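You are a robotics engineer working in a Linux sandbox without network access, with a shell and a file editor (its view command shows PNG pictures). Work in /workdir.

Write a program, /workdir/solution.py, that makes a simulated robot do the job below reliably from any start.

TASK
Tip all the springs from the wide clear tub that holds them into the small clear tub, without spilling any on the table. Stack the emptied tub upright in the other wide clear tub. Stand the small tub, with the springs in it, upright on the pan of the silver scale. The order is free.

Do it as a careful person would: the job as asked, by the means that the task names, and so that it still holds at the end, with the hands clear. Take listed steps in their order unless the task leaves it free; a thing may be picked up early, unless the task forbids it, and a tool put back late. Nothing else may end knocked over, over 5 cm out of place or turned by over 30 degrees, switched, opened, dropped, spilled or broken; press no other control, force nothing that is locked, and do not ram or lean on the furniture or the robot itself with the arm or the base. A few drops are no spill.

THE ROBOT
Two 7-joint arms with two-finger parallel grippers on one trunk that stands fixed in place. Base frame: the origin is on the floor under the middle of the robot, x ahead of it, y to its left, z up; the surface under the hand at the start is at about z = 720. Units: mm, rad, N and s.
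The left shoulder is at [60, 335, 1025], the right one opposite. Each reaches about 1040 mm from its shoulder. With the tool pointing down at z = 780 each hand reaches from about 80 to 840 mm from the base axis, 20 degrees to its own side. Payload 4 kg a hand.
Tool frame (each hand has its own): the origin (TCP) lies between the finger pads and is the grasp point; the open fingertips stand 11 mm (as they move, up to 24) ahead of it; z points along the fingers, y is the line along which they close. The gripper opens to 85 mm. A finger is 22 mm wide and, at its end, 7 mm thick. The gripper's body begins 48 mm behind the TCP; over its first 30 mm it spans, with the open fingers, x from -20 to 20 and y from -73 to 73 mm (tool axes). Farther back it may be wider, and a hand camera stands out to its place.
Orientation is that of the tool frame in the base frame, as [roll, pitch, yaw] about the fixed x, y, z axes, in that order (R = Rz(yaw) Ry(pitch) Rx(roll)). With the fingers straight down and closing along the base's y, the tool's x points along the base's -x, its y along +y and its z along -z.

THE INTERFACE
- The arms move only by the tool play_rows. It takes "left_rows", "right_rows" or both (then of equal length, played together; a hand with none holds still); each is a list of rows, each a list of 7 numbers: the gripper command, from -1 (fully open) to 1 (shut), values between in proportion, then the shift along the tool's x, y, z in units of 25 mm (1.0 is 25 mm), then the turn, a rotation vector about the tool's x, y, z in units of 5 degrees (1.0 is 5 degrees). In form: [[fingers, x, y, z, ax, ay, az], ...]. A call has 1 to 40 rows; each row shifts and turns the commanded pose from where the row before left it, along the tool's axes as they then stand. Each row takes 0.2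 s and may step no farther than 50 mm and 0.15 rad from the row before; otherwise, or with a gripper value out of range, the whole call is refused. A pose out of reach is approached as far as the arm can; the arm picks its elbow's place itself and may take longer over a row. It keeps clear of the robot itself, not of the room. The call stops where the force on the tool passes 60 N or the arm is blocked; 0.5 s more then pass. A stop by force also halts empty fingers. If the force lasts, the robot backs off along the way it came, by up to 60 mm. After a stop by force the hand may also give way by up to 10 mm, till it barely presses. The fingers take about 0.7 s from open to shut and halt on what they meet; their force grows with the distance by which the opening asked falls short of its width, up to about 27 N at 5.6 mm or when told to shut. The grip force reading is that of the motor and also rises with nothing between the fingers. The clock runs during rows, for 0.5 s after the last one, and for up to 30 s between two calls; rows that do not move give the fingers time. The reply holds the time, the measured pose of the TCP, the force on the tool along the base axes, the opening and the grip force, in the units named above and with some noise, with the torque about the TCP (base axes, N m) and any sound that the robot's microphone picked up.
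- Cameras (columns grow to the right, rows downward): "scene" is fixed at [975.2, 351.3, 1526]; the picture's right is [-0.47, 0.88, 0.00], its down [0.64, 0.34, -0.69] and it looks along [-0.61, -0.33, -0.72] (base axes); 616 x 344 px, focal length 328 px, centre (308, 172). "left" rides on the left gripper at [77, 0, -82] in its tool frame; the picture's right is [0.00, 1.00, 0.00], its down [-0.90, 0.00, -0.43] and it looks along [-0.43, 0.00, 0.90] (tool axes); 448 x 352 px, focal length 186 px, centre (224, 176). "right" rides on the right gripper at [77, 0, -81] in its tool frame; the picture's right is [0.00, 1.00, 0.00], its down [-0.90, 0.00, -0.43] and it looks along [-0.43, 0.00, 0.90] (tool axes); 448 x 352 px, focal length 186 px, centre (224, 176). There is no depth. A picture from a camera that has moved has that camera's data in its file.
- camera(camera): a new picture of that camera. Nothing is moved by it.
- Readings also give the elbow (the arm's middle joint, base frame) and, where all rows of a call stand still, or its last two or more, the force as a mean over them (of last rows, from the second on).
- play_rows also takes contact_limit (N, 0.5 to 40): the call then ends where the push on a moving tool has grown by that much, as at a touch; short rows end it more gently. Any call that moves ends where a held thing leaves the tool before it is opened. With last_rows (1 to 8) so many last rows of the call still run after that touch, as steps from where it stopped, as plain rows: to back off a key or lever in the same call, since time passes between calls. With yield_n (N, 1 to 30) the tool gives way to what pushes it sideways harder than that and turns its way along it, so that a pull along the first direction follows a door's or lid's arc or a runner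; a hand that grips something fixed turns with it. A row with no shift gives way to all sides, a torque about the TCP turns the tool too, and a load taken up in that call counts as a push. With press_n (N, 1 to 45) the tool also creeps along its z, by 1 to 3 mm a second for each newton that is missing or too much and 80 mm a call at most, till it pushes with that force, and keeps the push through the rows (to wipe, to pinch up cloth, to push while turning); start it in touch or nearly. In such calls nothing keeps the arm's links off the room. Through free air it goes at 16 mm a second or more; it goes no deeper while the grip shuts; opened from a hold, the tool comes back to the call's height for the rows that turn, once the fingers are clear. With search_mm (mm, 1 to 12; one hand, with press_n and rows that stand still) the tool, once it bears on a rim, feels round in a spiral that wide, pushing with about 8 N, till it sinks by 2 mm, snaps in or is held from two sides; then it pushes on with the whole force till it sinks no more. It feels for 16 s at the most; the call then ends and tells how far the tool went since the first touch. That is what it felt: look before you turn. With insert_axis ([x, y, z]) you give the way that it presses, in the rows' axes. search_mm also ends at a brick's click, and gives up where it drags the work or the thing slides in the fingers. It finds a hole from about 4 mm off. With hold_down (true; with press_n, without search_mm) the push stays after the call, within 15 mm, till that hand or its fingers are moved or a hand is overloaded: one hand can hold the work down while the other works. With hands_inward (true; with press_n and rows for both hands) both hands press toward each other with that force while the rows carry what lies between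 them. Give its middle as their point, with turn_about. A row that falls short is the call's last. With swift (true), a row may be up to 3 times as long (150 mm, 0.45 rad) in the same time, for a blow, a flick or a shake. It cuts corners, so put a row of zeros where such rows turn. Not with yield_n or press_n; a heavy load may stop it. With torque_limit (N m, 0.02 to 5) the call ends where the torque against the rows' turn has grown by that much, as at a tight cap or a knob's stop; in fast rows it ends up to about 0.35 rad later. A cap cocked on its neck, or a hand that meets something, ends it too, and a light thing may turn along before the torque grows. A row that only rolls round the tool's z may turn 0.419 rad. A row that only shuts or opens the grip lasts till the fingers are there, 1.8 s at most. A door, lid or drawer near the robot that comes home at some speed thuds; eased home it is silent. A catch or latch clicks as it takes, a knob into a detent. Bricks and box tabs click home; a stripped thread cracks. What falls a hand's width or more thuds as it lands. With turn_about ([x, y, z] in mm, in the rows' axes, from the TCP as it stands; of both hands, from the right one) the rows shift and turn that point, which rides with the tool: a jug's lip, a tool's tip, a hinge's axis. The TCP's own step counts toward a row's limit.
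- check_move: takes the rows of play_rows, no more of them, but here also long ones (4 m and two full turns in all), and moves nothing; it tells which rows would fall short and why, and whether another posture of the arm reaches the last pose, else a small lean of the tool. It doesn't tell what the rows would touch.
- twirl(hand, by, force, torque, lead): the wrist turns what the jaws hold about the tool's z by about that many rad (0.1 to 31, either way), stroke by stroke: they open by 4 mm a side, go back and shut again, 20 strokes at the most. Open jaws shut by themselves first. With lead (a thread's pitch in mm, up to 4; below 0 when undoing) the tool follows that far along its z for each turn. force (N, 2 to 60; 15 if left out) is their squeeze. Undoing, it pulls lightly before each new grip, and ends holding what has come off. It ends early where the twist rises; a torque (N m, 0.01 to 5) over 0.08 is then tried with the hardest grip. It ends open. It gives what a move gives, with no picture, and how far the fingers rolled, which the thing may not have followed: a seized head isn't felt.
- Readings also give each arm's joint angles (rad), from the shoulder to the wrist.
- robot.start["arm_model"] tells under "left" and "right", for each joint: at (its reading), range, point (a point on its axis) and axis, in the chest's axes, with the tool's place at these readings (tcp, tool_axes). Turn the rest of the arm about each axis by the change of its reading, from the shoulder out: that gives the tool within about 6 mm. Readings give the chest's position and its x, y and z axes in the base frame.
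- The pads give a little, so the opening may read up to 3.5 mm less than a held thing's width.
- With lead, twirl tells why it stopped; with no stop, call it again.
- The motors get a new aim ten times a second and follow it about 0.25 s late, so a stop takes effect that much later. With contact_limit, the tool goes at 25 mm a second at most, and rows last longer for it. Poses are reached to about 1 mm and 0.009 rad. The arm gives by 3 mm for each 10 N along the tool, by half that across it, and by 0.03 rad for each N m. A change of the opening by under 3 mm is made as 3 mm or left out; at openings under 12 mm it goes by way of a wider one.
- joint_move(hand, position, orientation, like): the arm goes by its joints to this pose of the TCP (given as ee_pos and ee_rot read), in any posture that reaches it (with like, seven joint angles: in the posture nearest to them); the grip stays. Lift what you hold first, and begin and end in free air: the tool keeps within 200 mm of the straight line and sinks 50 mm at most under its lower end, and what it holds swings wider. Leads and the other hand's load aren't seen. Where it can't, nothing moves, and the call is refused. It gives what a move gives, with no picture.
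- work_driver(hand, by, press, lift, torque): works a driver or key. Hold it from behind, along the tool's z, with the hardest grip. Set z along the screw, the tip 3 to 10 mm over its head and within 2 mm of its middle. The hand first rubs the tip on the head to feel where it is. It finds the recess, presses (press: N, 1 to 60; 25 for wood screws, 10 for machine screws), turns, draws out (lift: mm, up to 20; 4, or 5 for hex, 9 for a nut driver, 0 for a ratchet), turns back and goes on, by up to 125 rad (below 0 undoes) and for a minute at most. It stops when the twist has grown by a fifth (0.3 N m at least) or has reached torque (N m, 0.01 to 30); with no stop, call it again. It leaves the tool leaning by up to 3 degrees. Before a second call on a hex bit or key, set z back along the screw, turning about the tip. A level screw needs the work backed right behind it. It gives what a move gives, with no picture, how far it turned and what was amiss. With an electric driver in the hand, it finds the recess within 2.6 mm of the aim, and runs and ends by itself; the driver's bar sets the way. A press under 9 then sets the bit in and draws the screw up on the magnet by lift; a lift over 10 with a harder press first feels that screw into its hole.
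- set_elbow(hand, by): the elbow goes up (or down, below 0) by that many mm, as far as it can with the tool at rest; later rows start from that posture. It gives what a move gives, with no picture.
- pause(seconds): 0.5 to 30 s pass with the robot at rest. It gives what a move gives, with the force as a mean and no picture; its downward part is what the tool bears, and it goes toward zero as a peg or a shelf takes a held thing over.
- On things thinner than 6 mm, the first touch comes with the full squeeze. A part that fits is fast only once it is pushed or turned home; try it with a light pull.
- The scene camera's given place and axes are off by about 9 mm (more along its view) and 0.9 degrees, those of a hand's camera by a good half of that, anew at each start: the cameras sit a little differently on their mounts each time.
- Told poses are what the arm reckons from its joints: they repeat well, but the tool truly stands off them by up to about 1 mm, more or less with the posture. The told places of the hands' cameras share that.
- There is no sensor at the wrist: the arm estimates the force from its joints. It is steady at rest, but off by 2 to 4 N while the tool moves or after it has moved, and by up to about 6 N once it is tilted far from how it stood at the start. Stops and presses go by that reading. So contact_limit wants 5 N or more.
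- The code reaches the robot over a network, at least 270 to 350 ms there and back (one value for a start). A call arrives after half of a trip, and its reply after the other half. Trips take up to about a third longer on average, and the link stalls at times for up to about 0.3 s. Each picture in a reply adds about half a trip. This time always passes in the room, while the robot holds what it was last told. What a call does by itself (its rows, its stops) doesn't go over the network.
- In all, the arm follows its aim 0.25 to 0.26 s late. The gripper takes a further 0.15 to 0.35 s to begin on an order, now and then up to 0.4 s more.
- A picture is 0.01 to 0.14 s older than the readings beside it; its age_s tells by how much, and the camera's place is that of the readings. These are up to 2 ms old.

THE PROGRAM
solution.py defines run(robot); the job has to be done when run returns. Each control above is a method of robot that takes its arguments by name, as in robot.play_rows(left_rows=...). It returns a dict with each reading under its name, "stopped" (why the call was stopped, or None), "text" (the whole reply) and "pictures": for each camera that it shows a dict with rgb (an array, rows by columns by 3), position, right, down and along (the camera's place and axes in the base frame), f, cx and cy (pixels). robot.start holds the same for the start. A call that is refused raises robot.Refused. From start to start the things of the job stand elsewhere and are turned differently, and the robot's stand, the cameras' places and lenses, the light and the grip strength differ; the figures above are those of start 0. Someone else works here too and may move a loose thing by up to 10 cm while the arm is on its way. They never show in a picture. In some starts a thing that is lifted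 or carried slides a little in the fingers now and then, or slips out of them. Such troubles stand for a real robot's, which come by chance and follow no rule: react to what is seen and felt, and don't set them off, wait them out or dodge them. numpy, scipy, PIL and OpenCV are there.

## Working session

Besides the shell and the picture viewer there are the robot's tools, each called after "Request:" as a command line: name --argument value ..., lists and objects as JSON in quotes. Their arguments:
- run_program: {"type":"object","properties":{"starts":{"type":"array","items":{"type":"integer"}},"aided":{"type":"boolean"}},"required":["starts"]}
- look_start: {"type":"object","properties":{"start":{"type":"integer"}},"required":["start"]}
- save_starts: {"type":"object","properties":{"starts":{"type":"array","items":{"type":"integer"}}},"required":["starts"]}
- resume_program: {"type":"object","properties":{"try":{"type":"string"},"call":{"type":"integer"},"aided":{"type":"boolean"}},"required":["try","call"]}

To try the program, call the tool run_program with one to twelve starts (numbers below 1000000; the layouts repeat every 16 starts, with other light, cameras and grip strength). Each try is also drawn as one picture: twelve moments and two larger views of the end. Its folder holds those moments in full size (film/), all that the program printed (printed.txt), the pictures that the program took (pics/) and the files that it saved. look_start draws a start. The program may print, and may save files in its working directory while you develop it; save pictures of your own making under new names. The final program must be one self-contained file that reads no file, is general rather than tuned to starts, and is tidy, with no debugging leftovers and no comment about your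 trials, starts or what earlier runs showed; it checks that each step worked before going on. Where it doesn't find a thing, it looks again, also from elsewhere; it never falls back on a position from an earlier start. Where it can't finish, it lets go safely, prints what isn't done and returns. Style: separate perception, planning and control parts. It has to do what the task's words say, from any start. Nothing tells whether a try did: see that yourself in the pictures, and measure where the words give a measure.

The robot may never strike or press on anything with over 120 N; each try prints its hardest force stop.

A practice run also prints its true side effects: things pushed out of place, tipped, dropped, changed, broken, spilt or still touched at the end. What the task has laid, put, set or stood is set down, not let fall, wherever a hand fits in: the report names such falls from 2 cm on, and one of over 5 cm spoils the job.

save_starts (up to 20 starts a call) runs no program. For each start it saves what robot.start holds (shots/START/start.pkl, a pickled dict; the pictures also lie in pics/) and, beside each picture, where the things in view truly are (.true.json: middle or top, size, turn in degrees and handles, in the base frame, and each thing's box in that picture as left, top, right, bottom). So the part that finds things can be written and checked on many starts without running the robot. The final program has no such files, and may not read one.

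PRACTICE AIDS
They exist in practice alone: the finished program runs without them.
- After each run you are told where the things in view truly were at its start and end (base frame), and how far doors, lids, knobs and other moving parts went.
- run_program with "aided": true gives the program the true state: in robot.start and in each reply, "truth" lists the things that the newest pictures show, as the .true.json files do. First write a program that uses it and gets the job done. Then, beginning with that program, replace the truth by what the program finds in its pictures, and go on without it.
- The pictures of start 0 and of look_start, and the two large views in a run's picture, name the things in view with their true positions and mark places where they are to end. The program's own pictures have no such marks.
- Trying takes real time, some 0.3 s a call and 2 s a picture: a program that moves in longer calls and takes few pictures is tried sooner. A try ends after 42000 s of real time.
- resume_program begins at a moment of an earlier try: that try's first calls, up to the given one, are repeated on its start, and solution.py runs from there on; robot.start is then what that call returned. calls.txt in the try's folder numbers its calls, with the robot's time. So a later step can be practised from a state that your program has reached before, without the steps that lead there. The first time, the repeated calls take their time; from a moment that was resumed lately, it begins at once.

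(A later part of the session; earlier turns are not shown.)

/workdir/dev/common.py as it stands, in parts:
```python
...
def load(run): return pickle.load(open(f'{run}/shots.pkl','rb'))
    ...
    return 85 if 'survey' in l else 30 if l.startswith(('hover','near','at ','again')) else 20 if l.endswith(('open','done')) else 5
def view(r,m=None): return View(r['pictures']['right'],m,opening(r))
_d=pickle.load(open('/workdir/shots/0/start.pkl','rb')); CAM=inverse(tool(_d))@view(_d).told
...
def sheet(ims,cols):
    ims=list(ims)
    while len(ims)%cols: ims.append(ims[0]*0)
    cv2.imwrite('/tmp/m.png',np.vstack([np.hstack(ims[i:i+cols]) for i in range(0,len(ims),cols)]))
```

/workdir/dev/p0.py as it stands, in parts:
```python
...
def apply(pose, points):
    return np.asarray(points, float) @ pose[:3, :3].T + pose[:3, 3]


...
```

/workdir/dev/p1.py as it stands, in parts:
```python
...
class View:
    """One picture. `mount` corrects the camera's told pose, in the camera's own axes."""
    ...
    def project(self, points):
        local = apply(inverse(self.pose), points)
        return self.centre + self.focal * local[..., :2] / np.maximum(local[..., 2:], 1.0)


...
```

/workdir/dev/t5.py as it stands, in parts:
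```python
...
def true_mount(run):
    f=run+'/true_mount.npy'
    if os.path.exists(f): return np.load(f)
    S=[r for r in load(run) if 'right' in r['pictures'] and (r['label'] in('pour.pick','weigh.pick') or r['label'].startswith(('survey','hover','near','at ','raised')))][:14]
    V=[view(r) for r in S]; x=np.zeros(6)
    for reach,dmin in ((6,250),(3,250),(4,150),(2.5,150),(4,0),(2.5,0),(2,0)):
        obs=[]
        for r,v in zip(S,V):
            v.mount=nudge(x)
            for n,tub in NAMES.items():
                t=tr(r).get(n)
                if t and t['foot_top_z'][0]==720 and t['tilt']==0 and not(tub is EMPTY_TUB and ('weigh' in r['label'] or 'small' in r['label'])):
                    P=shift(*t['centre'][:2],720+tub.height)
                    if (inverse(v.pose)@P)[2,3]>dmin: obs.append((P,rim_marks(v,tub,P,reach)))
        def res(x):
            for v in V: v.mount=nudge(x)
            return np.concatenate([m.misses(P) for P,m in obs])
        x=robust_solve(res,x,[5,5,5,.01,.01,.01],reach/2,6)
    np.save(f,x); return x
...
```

View /tmp/m.png

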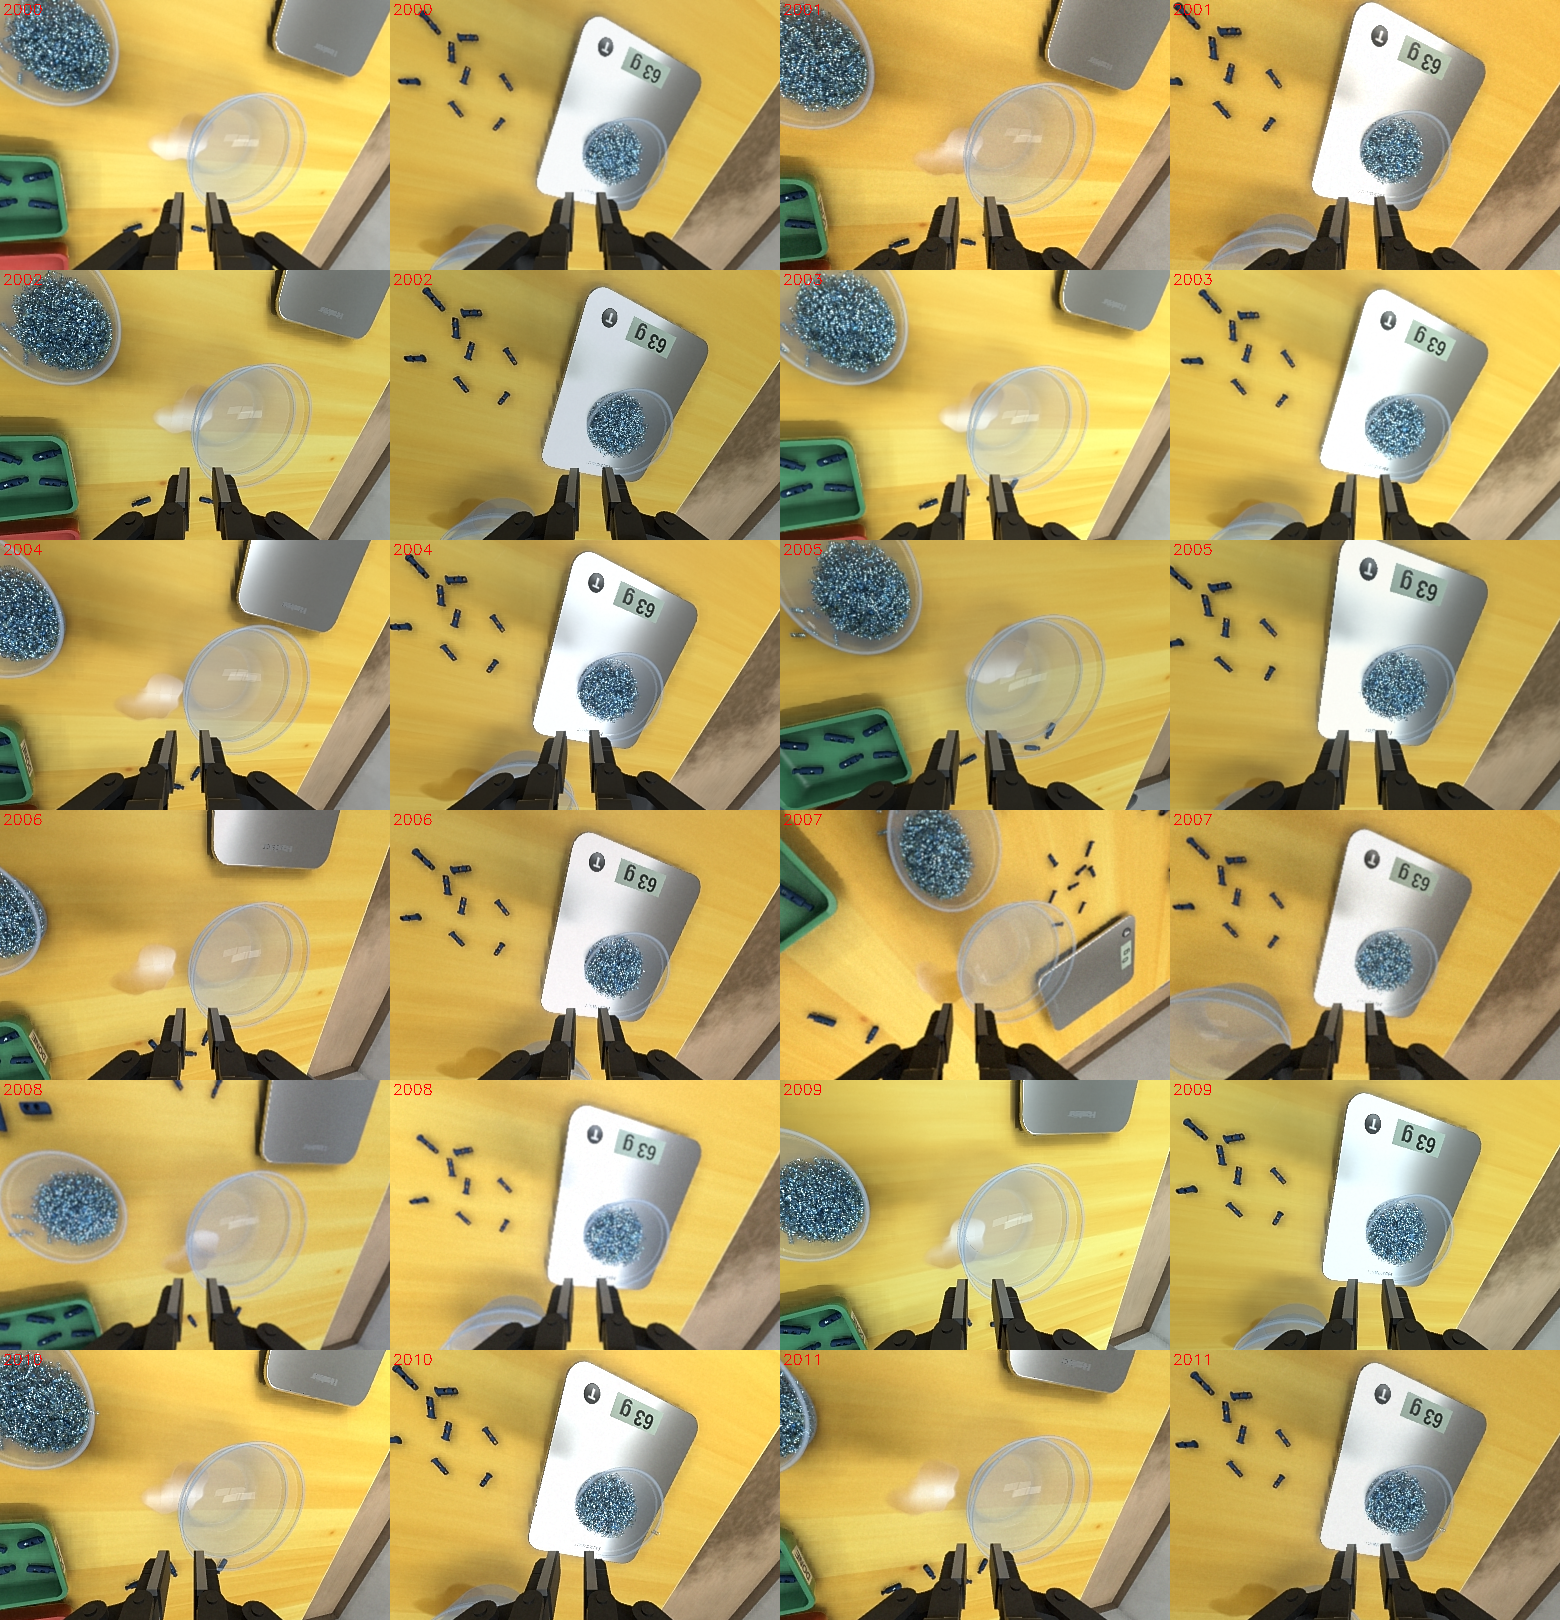

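```bash
cd /workdir && python3 - <<'EOF'
import glob,cv2,numpy as np
rows=[]
for run,c in (('2010',[(125,62),(295,180)]),('2011',[(62,60),(302,178)])):
    p=sorted(glob.glob(f'runs/020_start{run}/pics/*right.png'))
    r=[cv2.resize(cv2.getRectSubPix(cv2.imread(p[k]),(70,70),xy),(352,352),interpolation=cv2.INTER_CUBIC) for k,xy in zip((-9,-1),c)]
    r+=[cv2.imread(p[k]) for k in (-7,-2)]
    rows.append(np.hstack(r))
cv2.imwrite('/tmp/m.png',np.vstack(rows))
EOF
```

```text
(no output)
```

View /tmp/m.png

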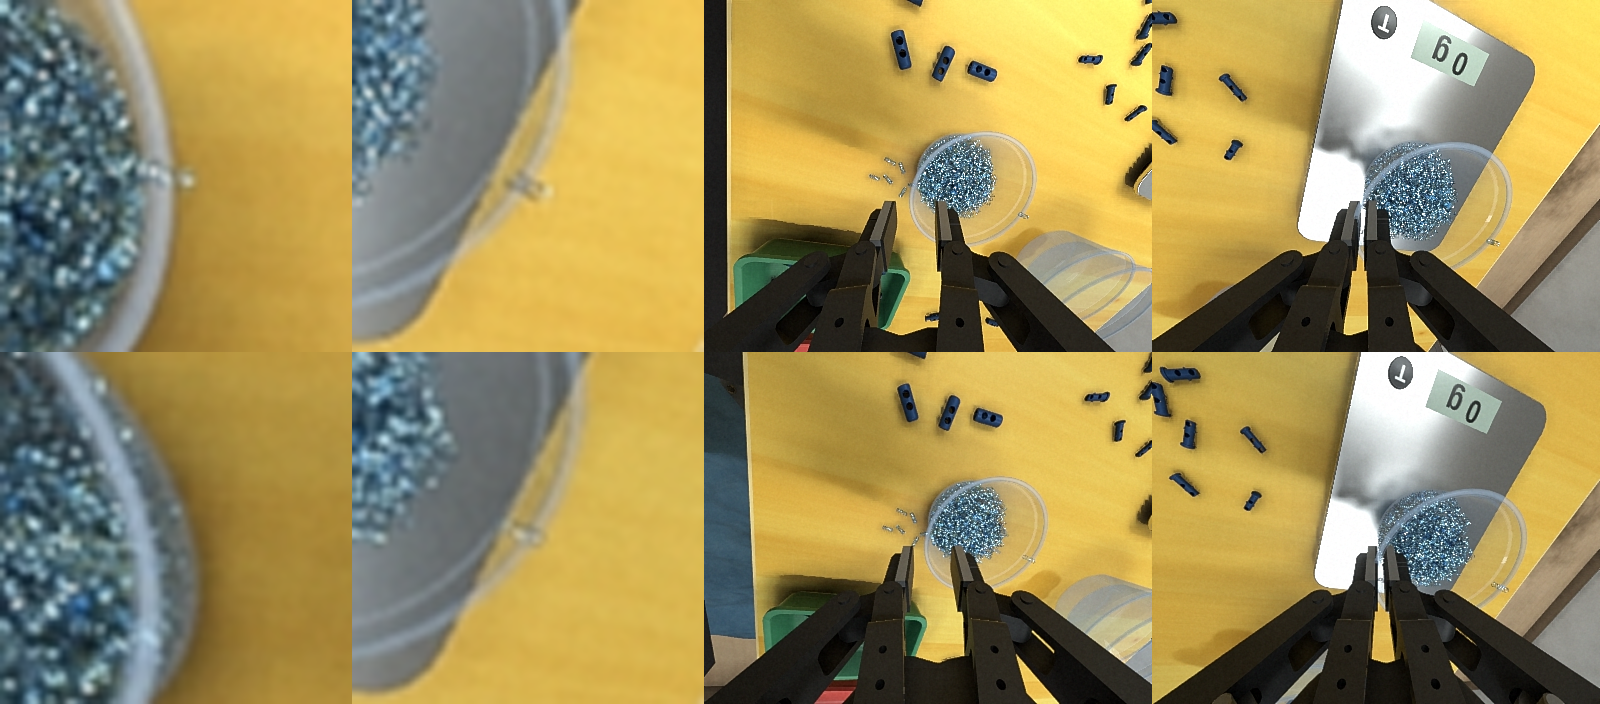

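```bash
cd /workdir/dev && cat > rimcrop.py <<'EOF'
from common import *
ims=[]
for run in sys.argv[1:]:
    S=[r for r in load(run) if r['label']=='weigh.pick']
    if len(S)<3: continue
    r=S[1] if len(S)!=4 else S[2]
    v=view(r,r['mount']); c=v.project(r['poses']['small tub'][:3,3])
    im=cv2.getRectSubPix(v.rgb[...,::-1].astype(np.uint8),(196,170),(float(c[0]),float(c[1])))
    cv2.putText(im,run[8:].replace('_start',' '),(2,12),0,.4,(0,0,255)); ims.append(im)
sheet(ims,8)
EOF
python3 rimcrop.py ../runs/01[34579]*
```

```text
(no output)
```

View /tmp/m.png

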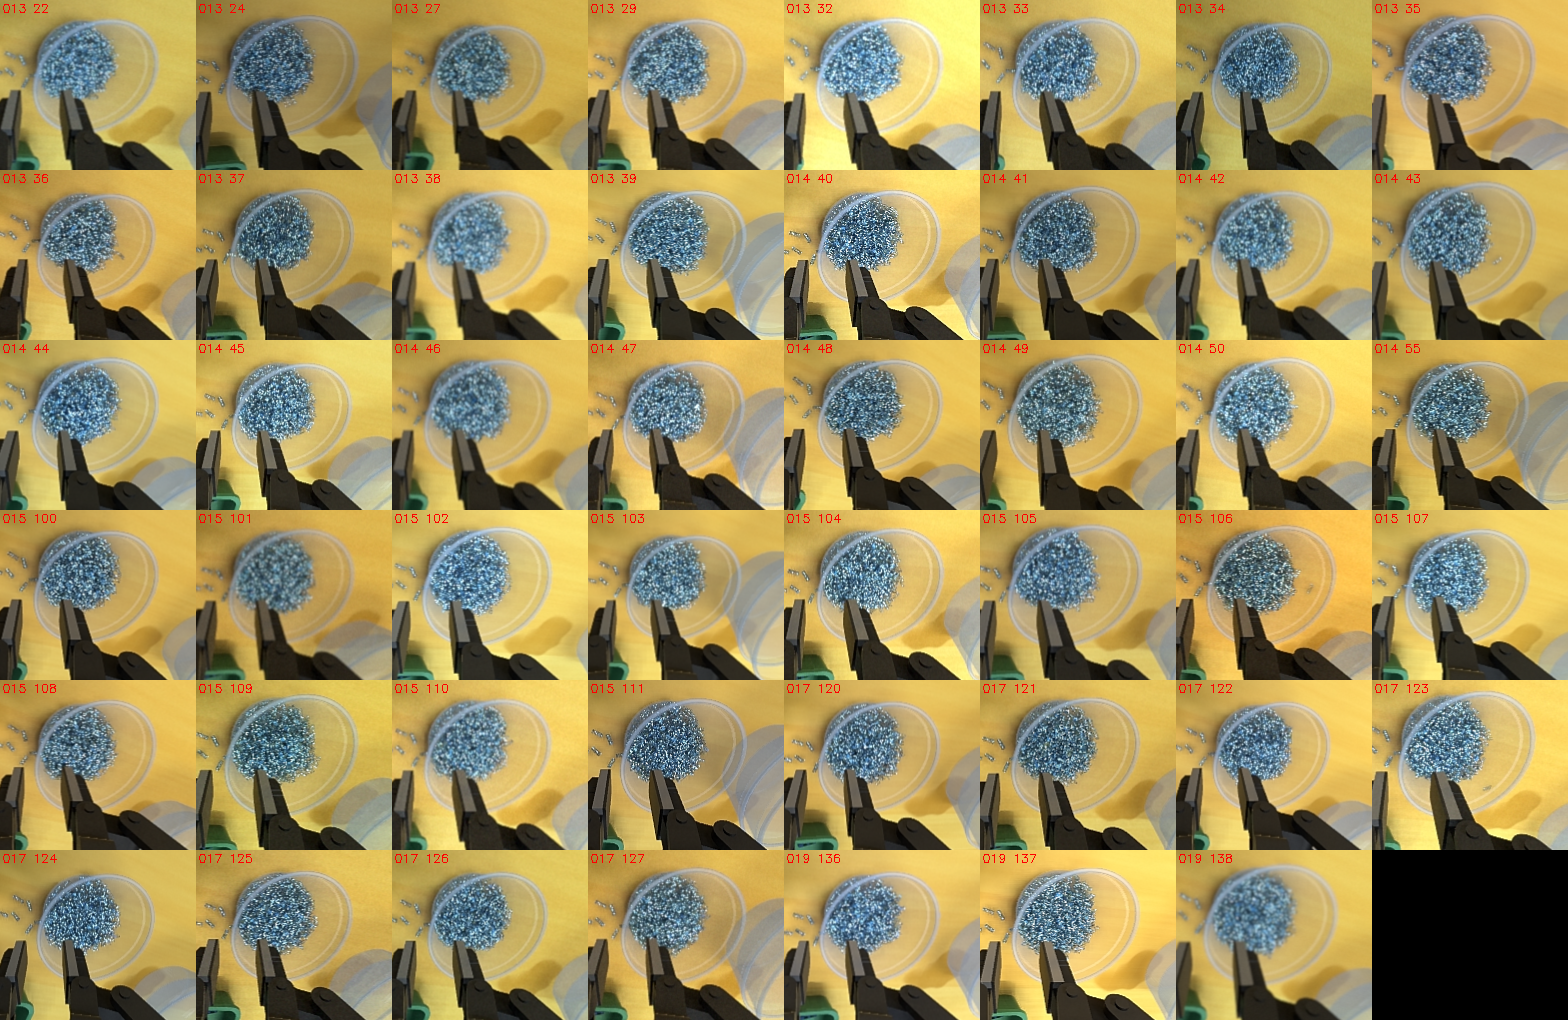

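```bash
cd /workdir/dev && cat > t11.py <<'EOF'
from common import *
ims=[]
for run in sys.argv[1:]:
    A=load(run); S=[r for r in A if r['label'].startswith('weigh.pick')][:5]
    P=S[1]['poses']['small tub']
    for r in S:
        v=view(r,r['mount']); c=v.project(apply(P,[30,0,-56]))
        im=cv2.resize(cv2.getRectSubPix(v.rgb[...,::-1].astype(np.uint8),(150,130),(float(c[0]),float(c[1]))),None,fx=1.7,fy=1.7,interpolation=cv2.INTER_CUBIC)
        cv2.putText(im,run[8:].replace('_start',' '),(2,12),0,.4,(0,0,255)); ims.append(im)
    f=cv2.imread(sorted(glob.glob(run+'/film/*'))[-1]); 
    import json
    j=json.load(open(sorted(glob.glob(run+'/pics/*scene*.json'))[0])) if glob.glob(run+'/pics/*scene*.json') else None
    sv=View(_d['pictures']['scene']); c=sv.project(apply(P,[30,0,-56]))*f.shape[1]/616
    ims.append(cv2.resize(cv2.getRectSubPix(f,(100,86),(float(c[0]),float(c[1]))),ims[-1].shape[1::-1],interpolation=cv2.INTER_CUBIC))
sheet(ims,6)
EOF
python3 t11.py ../runs/013_start36 ../runs/013_start37 ../runs/014_start43 ../runs/015_start106 ../runs/017_start123
```

```text
Traceback (most recent call last):
  File "/workdir/dev/t11.py", line 13, in <module>
    sv=View(_d['pictures']['scene']); c=sv.project(apply(P,[30,0,-56]))*f.shape[1]/616
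            ^^
NameError: name '_d' is not defined. Did you mean: 'id'?
```

View /tmp/m.png

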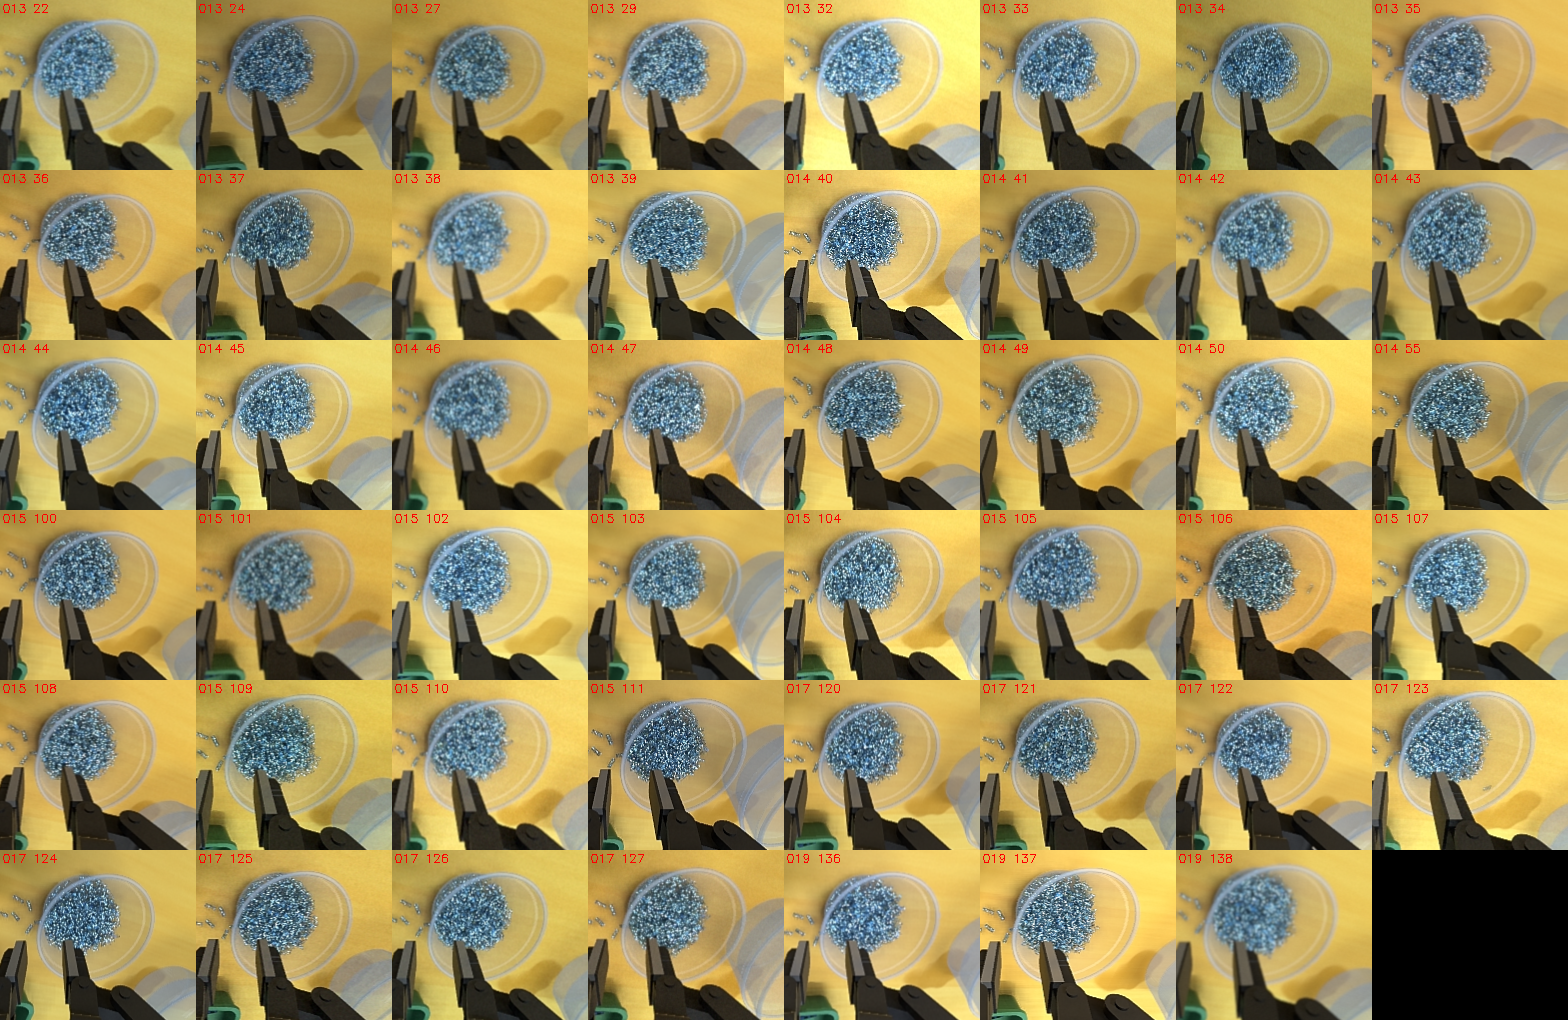

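```bash
cd /workdir/dev && ls && cat p0.py && cat p2.py
```

```text
a.py
aided1.py
aided2.py
b.py
ba.py
bak
base.py
build.sh
common.py
e1.py
e2.py
e5.py
e6.py
e7.py
ed.py
fin.py
left.py
lip.py
mkresume.py
mont.py
mounts.pkl
mounts2.pkl
new1.py
p0.py
p1.py
p2.py
p3.py
rec.py
rimcrop.py
show.py
state.py
summ.py
surveys.py
t1.py
t10.py
t11.py
t2.py
t3.py
t4.py
t5.py
t8.py
t9.py
"""Tip the springs into the small tub, nest the emptied tub, stand the small tub on the scale.

Lengths are in mm and angles in rad; poses are 4x4 matrices. The pose of a tub has its
origin in the middle of its rim and its z along its axis; its x points to where it is held.
"""
from dataclasses import dataclass
from itertools import product

import cv2
import numpy as np
from scipy.spatial.transform import Rotation

DEG = np.pi / 180
UP = np.array([0.0, 0.0, 1.0])
TABLE_Z = 720.0


@dataclass(frozen=True)
class Tub:
    name: str
    radius: float       # of the middle of the rolled rim
    height: float       # of the middle of the rolled rim over the foot
    foot_radius: float
    lean: float         # of the wall where the fingers pinch it
    grip_depth: float   # of the fingertips under the rim


SPRING_TUB = Tub("spring tub", 73.9, 62.4, 49.0, 14 * DEG, 27.0)
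EMPTY_TUB = Tub("other wide tub", 70.8, 62.4, 47.0, 14 * DEG, 27.0)
SMALL_TUB = Tub("small tub", 49.9, 56.4, 37.0, 10 * DEG, 22.0)
TUBS = (SPRING_TUB, EMPTY_TUB, SMALL_TUB)
BEAD = 1.8                  # half the thickness of a rolled rim
NEST_RISE = 24.0            # of the spring tub's foot when it sits in the other wide tub
SCALE_SIZE = (220.0, 170.0)
SCALE_HEIGHT = 18.0
PAN_SHIFT = 18.0            # of the pan's middle from the scale's, away from the display


# ---------------------------------------------------------------- geometry

def unit(v):
    v = np.asarray(v, float)
    return v / np.maximum(np.linalg.norm(v, axis=-1, keepdims=True), 1e-9)


def shift(*xyz):
    pose = np.eye(4)
    pose[:3, 3] = np.ravel(xyz)
    return pose


def turn(*rotation_vector):
    pose = np.eye(4)
    pose[:3, :3] = cv2.Rodrigues(np.ravel(rotation_vector).astype(float))[0]
    return pose


def nudge(six):
    """The small pose made of three shifts and three turns."""
    return shift(six[:3]) @ turn(six[3:6])


def leaning(position, axis):
    """A pose at this position whose z lies along this axis."""
    return shift(position) @ turn(unit(np.cross(UP, axis)) * np.arccos(np.clip(axis[2], -1, 1)))


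def inverse(pose):
    return np.linalg.inv(pose)


def apply(pose, points):
    return np.asarray(points, float) @ pose[:3, :3].T + pose[:3, 3]


def turn_between(a, b):
    """Rotation vector from pose a to pose b, in a's axes."""
    return Rotation.from_matrix(a[:3, :3].T @ b[:3, :3]).as_rotvec()


def angle_between(a, b):
    return float(np.linalg.norm(turn_between(a, b)))


def distance(a, b):
    return float(np.linalg.norm(a[:3, 3] - b[:3, 3]))


def level_distance(a, b):
    return float(np.linalg.norm(a[:2, 3] - b[:2, 3]))


def tilt_of(pose):
    return float(np.arccos(np.clip(pose[2, 2], -1, 1)))


def heading_of(vector):
    return float(np.arctan2(vector[1], vector[0]))


def circle(radius, count, z=0.0):
    a = np.linspace(0, 2 * np.pi, count, endpoint=False)
    return np.stack([radius * np.cos(a), radius * np.sin(a), np.full(count, z)], -1)



# ---------------------------------------------------------------- planning

SHOULDER = np.array([60.0, -335.0, 1025.0])     # of the right arm, which does the work
WORK_POSTURE = [0.19, 0.55, -1.11, 1.35, 0.49, 1.53, 1.89]  # elbow out, room to turn the hand
IDLE_PLACE = (330, 520, 1150)                   # of the left hand, out of the way
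WRIST = np.array([0.0, 0.0, -310.0])            # in the tool's frame
LOWEST_WRIST_Z = TABLE_Z + 105
TRAVEL_Z = TABLE_Z + 160                        # of the empty hand
CARRY_Z = TABLE_Z + 42                          # of a carried tub's foot, over the small parts
SHUT_TIP = 24.0                                 # of the shut fingertips ahead of the TCP
HOVER = 90.0                                    # of the hand back from its grip, to look
LIP_OFFSET = 12.0                               # of the pouring lip short of the small tub's middle
POUR_TILTS = np.array([30, 50, 60, 67, *range(74, 141, 6)]) * DEG

# Places of the hand camera and turns of the hand (degrees) that cover the work area.
SURVEY = [((290, 0, 1150), 0), ((560, -120, 1070), -10), ((660, -80, 1090), -170),
          ((570, 130, 1060), -90), ((330, 160, 1060), -50)]
WIDER_SURVEY = [((300, 220, 1130), 0), ((330, -200, 1130), 0), ((600, -330, 1100), -10),
                ((620, -120, 1100), -90), ((560, 130, 1050), -20)]


def hand_down(position, yaw):
    return shift(position) @ turn(0, 0, yaw) @ turn(0, np.pi, 0)


def survey_pose(place, degrees):
    return hand_down(place, degrees * DEG) @ shift(-77, 0, 82)


def facing(pose, heading):
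    """The same tub pose with its x toward this heading."""
    way = pose[:3, :3].T @ [np.cos(heading), np.sin(heading), 0]
    return pose @ turn(0, 0, heading_of(way))


def upright(tub, place, foot_z, heading):
    return shift(place[0], place[1], foot_z + tub.height) @ turn(0, 0, heading)


def pinch(tub):
    """The tool's pose, in the tub's frame, with one finger on each side of the wall."""
    at_rim = shift(tub.radius - 4, 0, 0) @ turn(0, tub.lean, 0) @ hand_down((0, 0, 0), np.pi / 2)
    return at_rim @ shift(0, 0, tub.grip_depth - SHUT_TIP)


def grip_left(tub, hold):
    """How far the fingertips reach under the rim; `hold` is the tub in the tool's frame."""
    return SHUT_TIP - apply(hold, [tub.radius - 4, 0, 0])[2]


def blend(a, b, share, anchor=(0, 0, 0)):
    """A tool pose between a and b. The anchor (tool frame) goes straight, and the hand
    turns about the vertical the way round that its last joint allows."""
    yaws = [(heading_of(p[:3, 0]) + np.pi / 2) % (2 * np.pi) for p in (a, b)]
    rest_a, rest_b = turn(0, 0, -yaws[0]) @ a, turn(0, 0, -yaws[1]) @ b
    pose = (turn(0, 0, yaws[0] + share * (yaws[1] - yaws[0])) @ rest_a
            @ turn(share * turn_between(rest_a, rest_b)))
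    pose[:3, 3] += (1 - share) * apply(a, anchor) + share * apply(b, anchor) - apply(pose, anchor)
    return pose


def eased_path(start, waypoints, step, turn_step, anchor=(0, 0, 0)):
    """One pose a row through the waypoints, starting and stopping gently at each."""
    path = []
    for a, b in zip([start, *waypoints], waypoints):
        rough = [blend(a, b, share, anchor) for share in np.linspace(0, 1, 5)]
        rows = sum(max(distance(p, q) / step, angle_between(p, q) / turn_step)
                   for p, q in zip(rough, rough[1:]))
        count = np.arange(1, int(np.ceil(rows + min(2, rows))) + 1)
        shares = np.cumsum(np.minimum(np.minimum(count, count[::-1]), 3))
        path += [blend(a, b, share / shares[-1], anchor) for share in shares]
    return path


def rows_for(start, path, grip):
    """The rows for play_rows that lead from the start through these poses."""
    def row(a, b):
        steps = np.append((inverse(a) @ b)[:3, 3] / 25, turn_between(a, b) / (5 * DEG))
        return [grip, *steps.tolist()]

    return [row(a, b) for a, b in zip([start, *path], path)]


def gap_to_tub(tub, pose, points):
    """The least distance of these points from the tub's body; below 0 within it."""
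    local = apply(inverse(pose), points)
    profile = np.float32([(-99, BEAD), (tub.radius + BEAD, BEAD), (tub.radius + BEAD, -BEAD),
                          (tub.radius - 3, -10), (tub.foot_radius + 2, -tub.height),
                          (-99, -tub.height)])
    return -max(cv2.pointPolygonTest(profile, (float(np.hypot(x, y)), float(z)), True)
                for x, y, z in local)


def grip_headings(tub, pose, others):
    """Sides on which to hold a tub at this pose, best first: toward the shoulder, which
    leans the hand away from the robot, clear of the other tubs, and from above."""
    def cost(heading):
        faced = facing(pose, heading)
        finger = apply(faced, [(tub.radius + 25, 0, z) for z in (-tub.grip_depth, 0, 6, 30)])
        crowding = sum(max(0, 43 - gap_to_tub(other, at, finger))
                       for other, at in others if level_distance(pose, at) > 30)
        slant = 180 - tilt_of(faced @ pinch(tub)) / DEG
        return abs(heading - home) / DEG + 3 * crowding + 8 * max(0, slant - 20)

    home = heading_of(SHOULDER - pose[:3, 3]) - 10 * DEG
    return sorted(home + np.arange(-150, 151, 15) * DEG, key=cost)


def pour_pose(small, other, heading, tilt):
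    """The spring tub tilted over the small tub, its lip as low as the standing rims allow."""
    rims = np.concatenate([apply(small, circle(SMALL_TUB.radius, 48)),
                           apply(other, circle(EMPTY_TUB.radius, 48))])
    margin = BEAD + np.interp(tilt, [40 * DEG, 70 * DEG], [12, 6])
    lowest = (shift(small[:3, 3]) @ turn(0, 0, heading) @ shift(LIP_OFFSET, 0, 0)
              @ turn(0, -tilt, 0) @ shift(SPRING_TUB.radius, 0, 0))
    floor = max(0.0, LOWEST_WRIST_Z - apply(lowest @ pinch(SPRING_TUB), WRIST)[2])
    rise = 110.0
    for _ in range(12):
        rise = max(floor, rise - gap_to_tub(SPRING_TUB, shift(rise * UP) @ lowest, rims) + margin)
    return shift(rise * UP) @ lowest


def pour_headings(small, other):
    """Sides of the small tub from which to pour, best first. The level hand then lies across
    the arm's line of reach, its wrist at an easy distance from the shoulder."""
    def cost(heading):
        wrist = apply(pour_pose(small, other, heading, 105 * DEG) @ pinch(SPRING_TUB), WRIST)
        span = np.linalg.norm((wrist - SHOULDER)[:2])
        crowding = 150 - min(level_distance(pour_pose(small, other, heading, 0), other),
                             level_distance(shift(wrist), other))
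        return abs(heading - across) / DEG + max(0, 370 - span, span - 620) + max(0, crowding) / 2

    across = heading_of(small[:3, 3] - SHOULDER) + 62 * DEG
    return sorted(across + np.arange(-40, 61, 10) * DEG, key=cost)


def carry_route(tub, start, goal, others):
    """Upright tub poses from start to over the goal: low and round the other tubs where
    there is a way, else over them."""
    a, b = start[:2, 3], goal[:2, 3]

    def passable(via):
        line = np.concatenate([np.linspace(a, via, 25), np.linspace(via, b, 25)])
        for other, at in others:
            gaps = np.linalg.norm(line - at[:2, 3], axis=1) - other.radius - tub.radius
            if gaps.min() < max(0, min(25, gaps[0] - 0.5, gaps[-1] - 0.5)):
                return False
        return True

    def legs(via):
        return np.linalg.norm(via - a), np.linalg.norm(b - via)

    detours = [a + share * (b - a) + side * unit(b - a)[::-1] * (-1, 1)
               for share in (0, 0.25, 0.5, 0.75, 1) for side in range(-200, 201, 20)]
    via = next((v for v in [b] + sorted(detours, key=lambda v: sum(legs(v))) if passable(v)), None)
    foot_z = max(CARRY_Z, goal[2, 3] - tub.height)
    if via is None:
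        via, foot_z = b, max(foot_z, *(at[2, 3] + 18 for _, at in others))
    first, last = (heading_of(p[:3, 0]) % (2 * np.pi) for p in (start, goal))
    route = [upright(tub, a, foot_z, first), upright(tub, b, foot_z, last)]
    if via is not b:
        share = legs(via)[0] / sum(legs(via))
        route.insert(1, upright(tub, via, foot_z, first + share * (last - first)))
    return route
```

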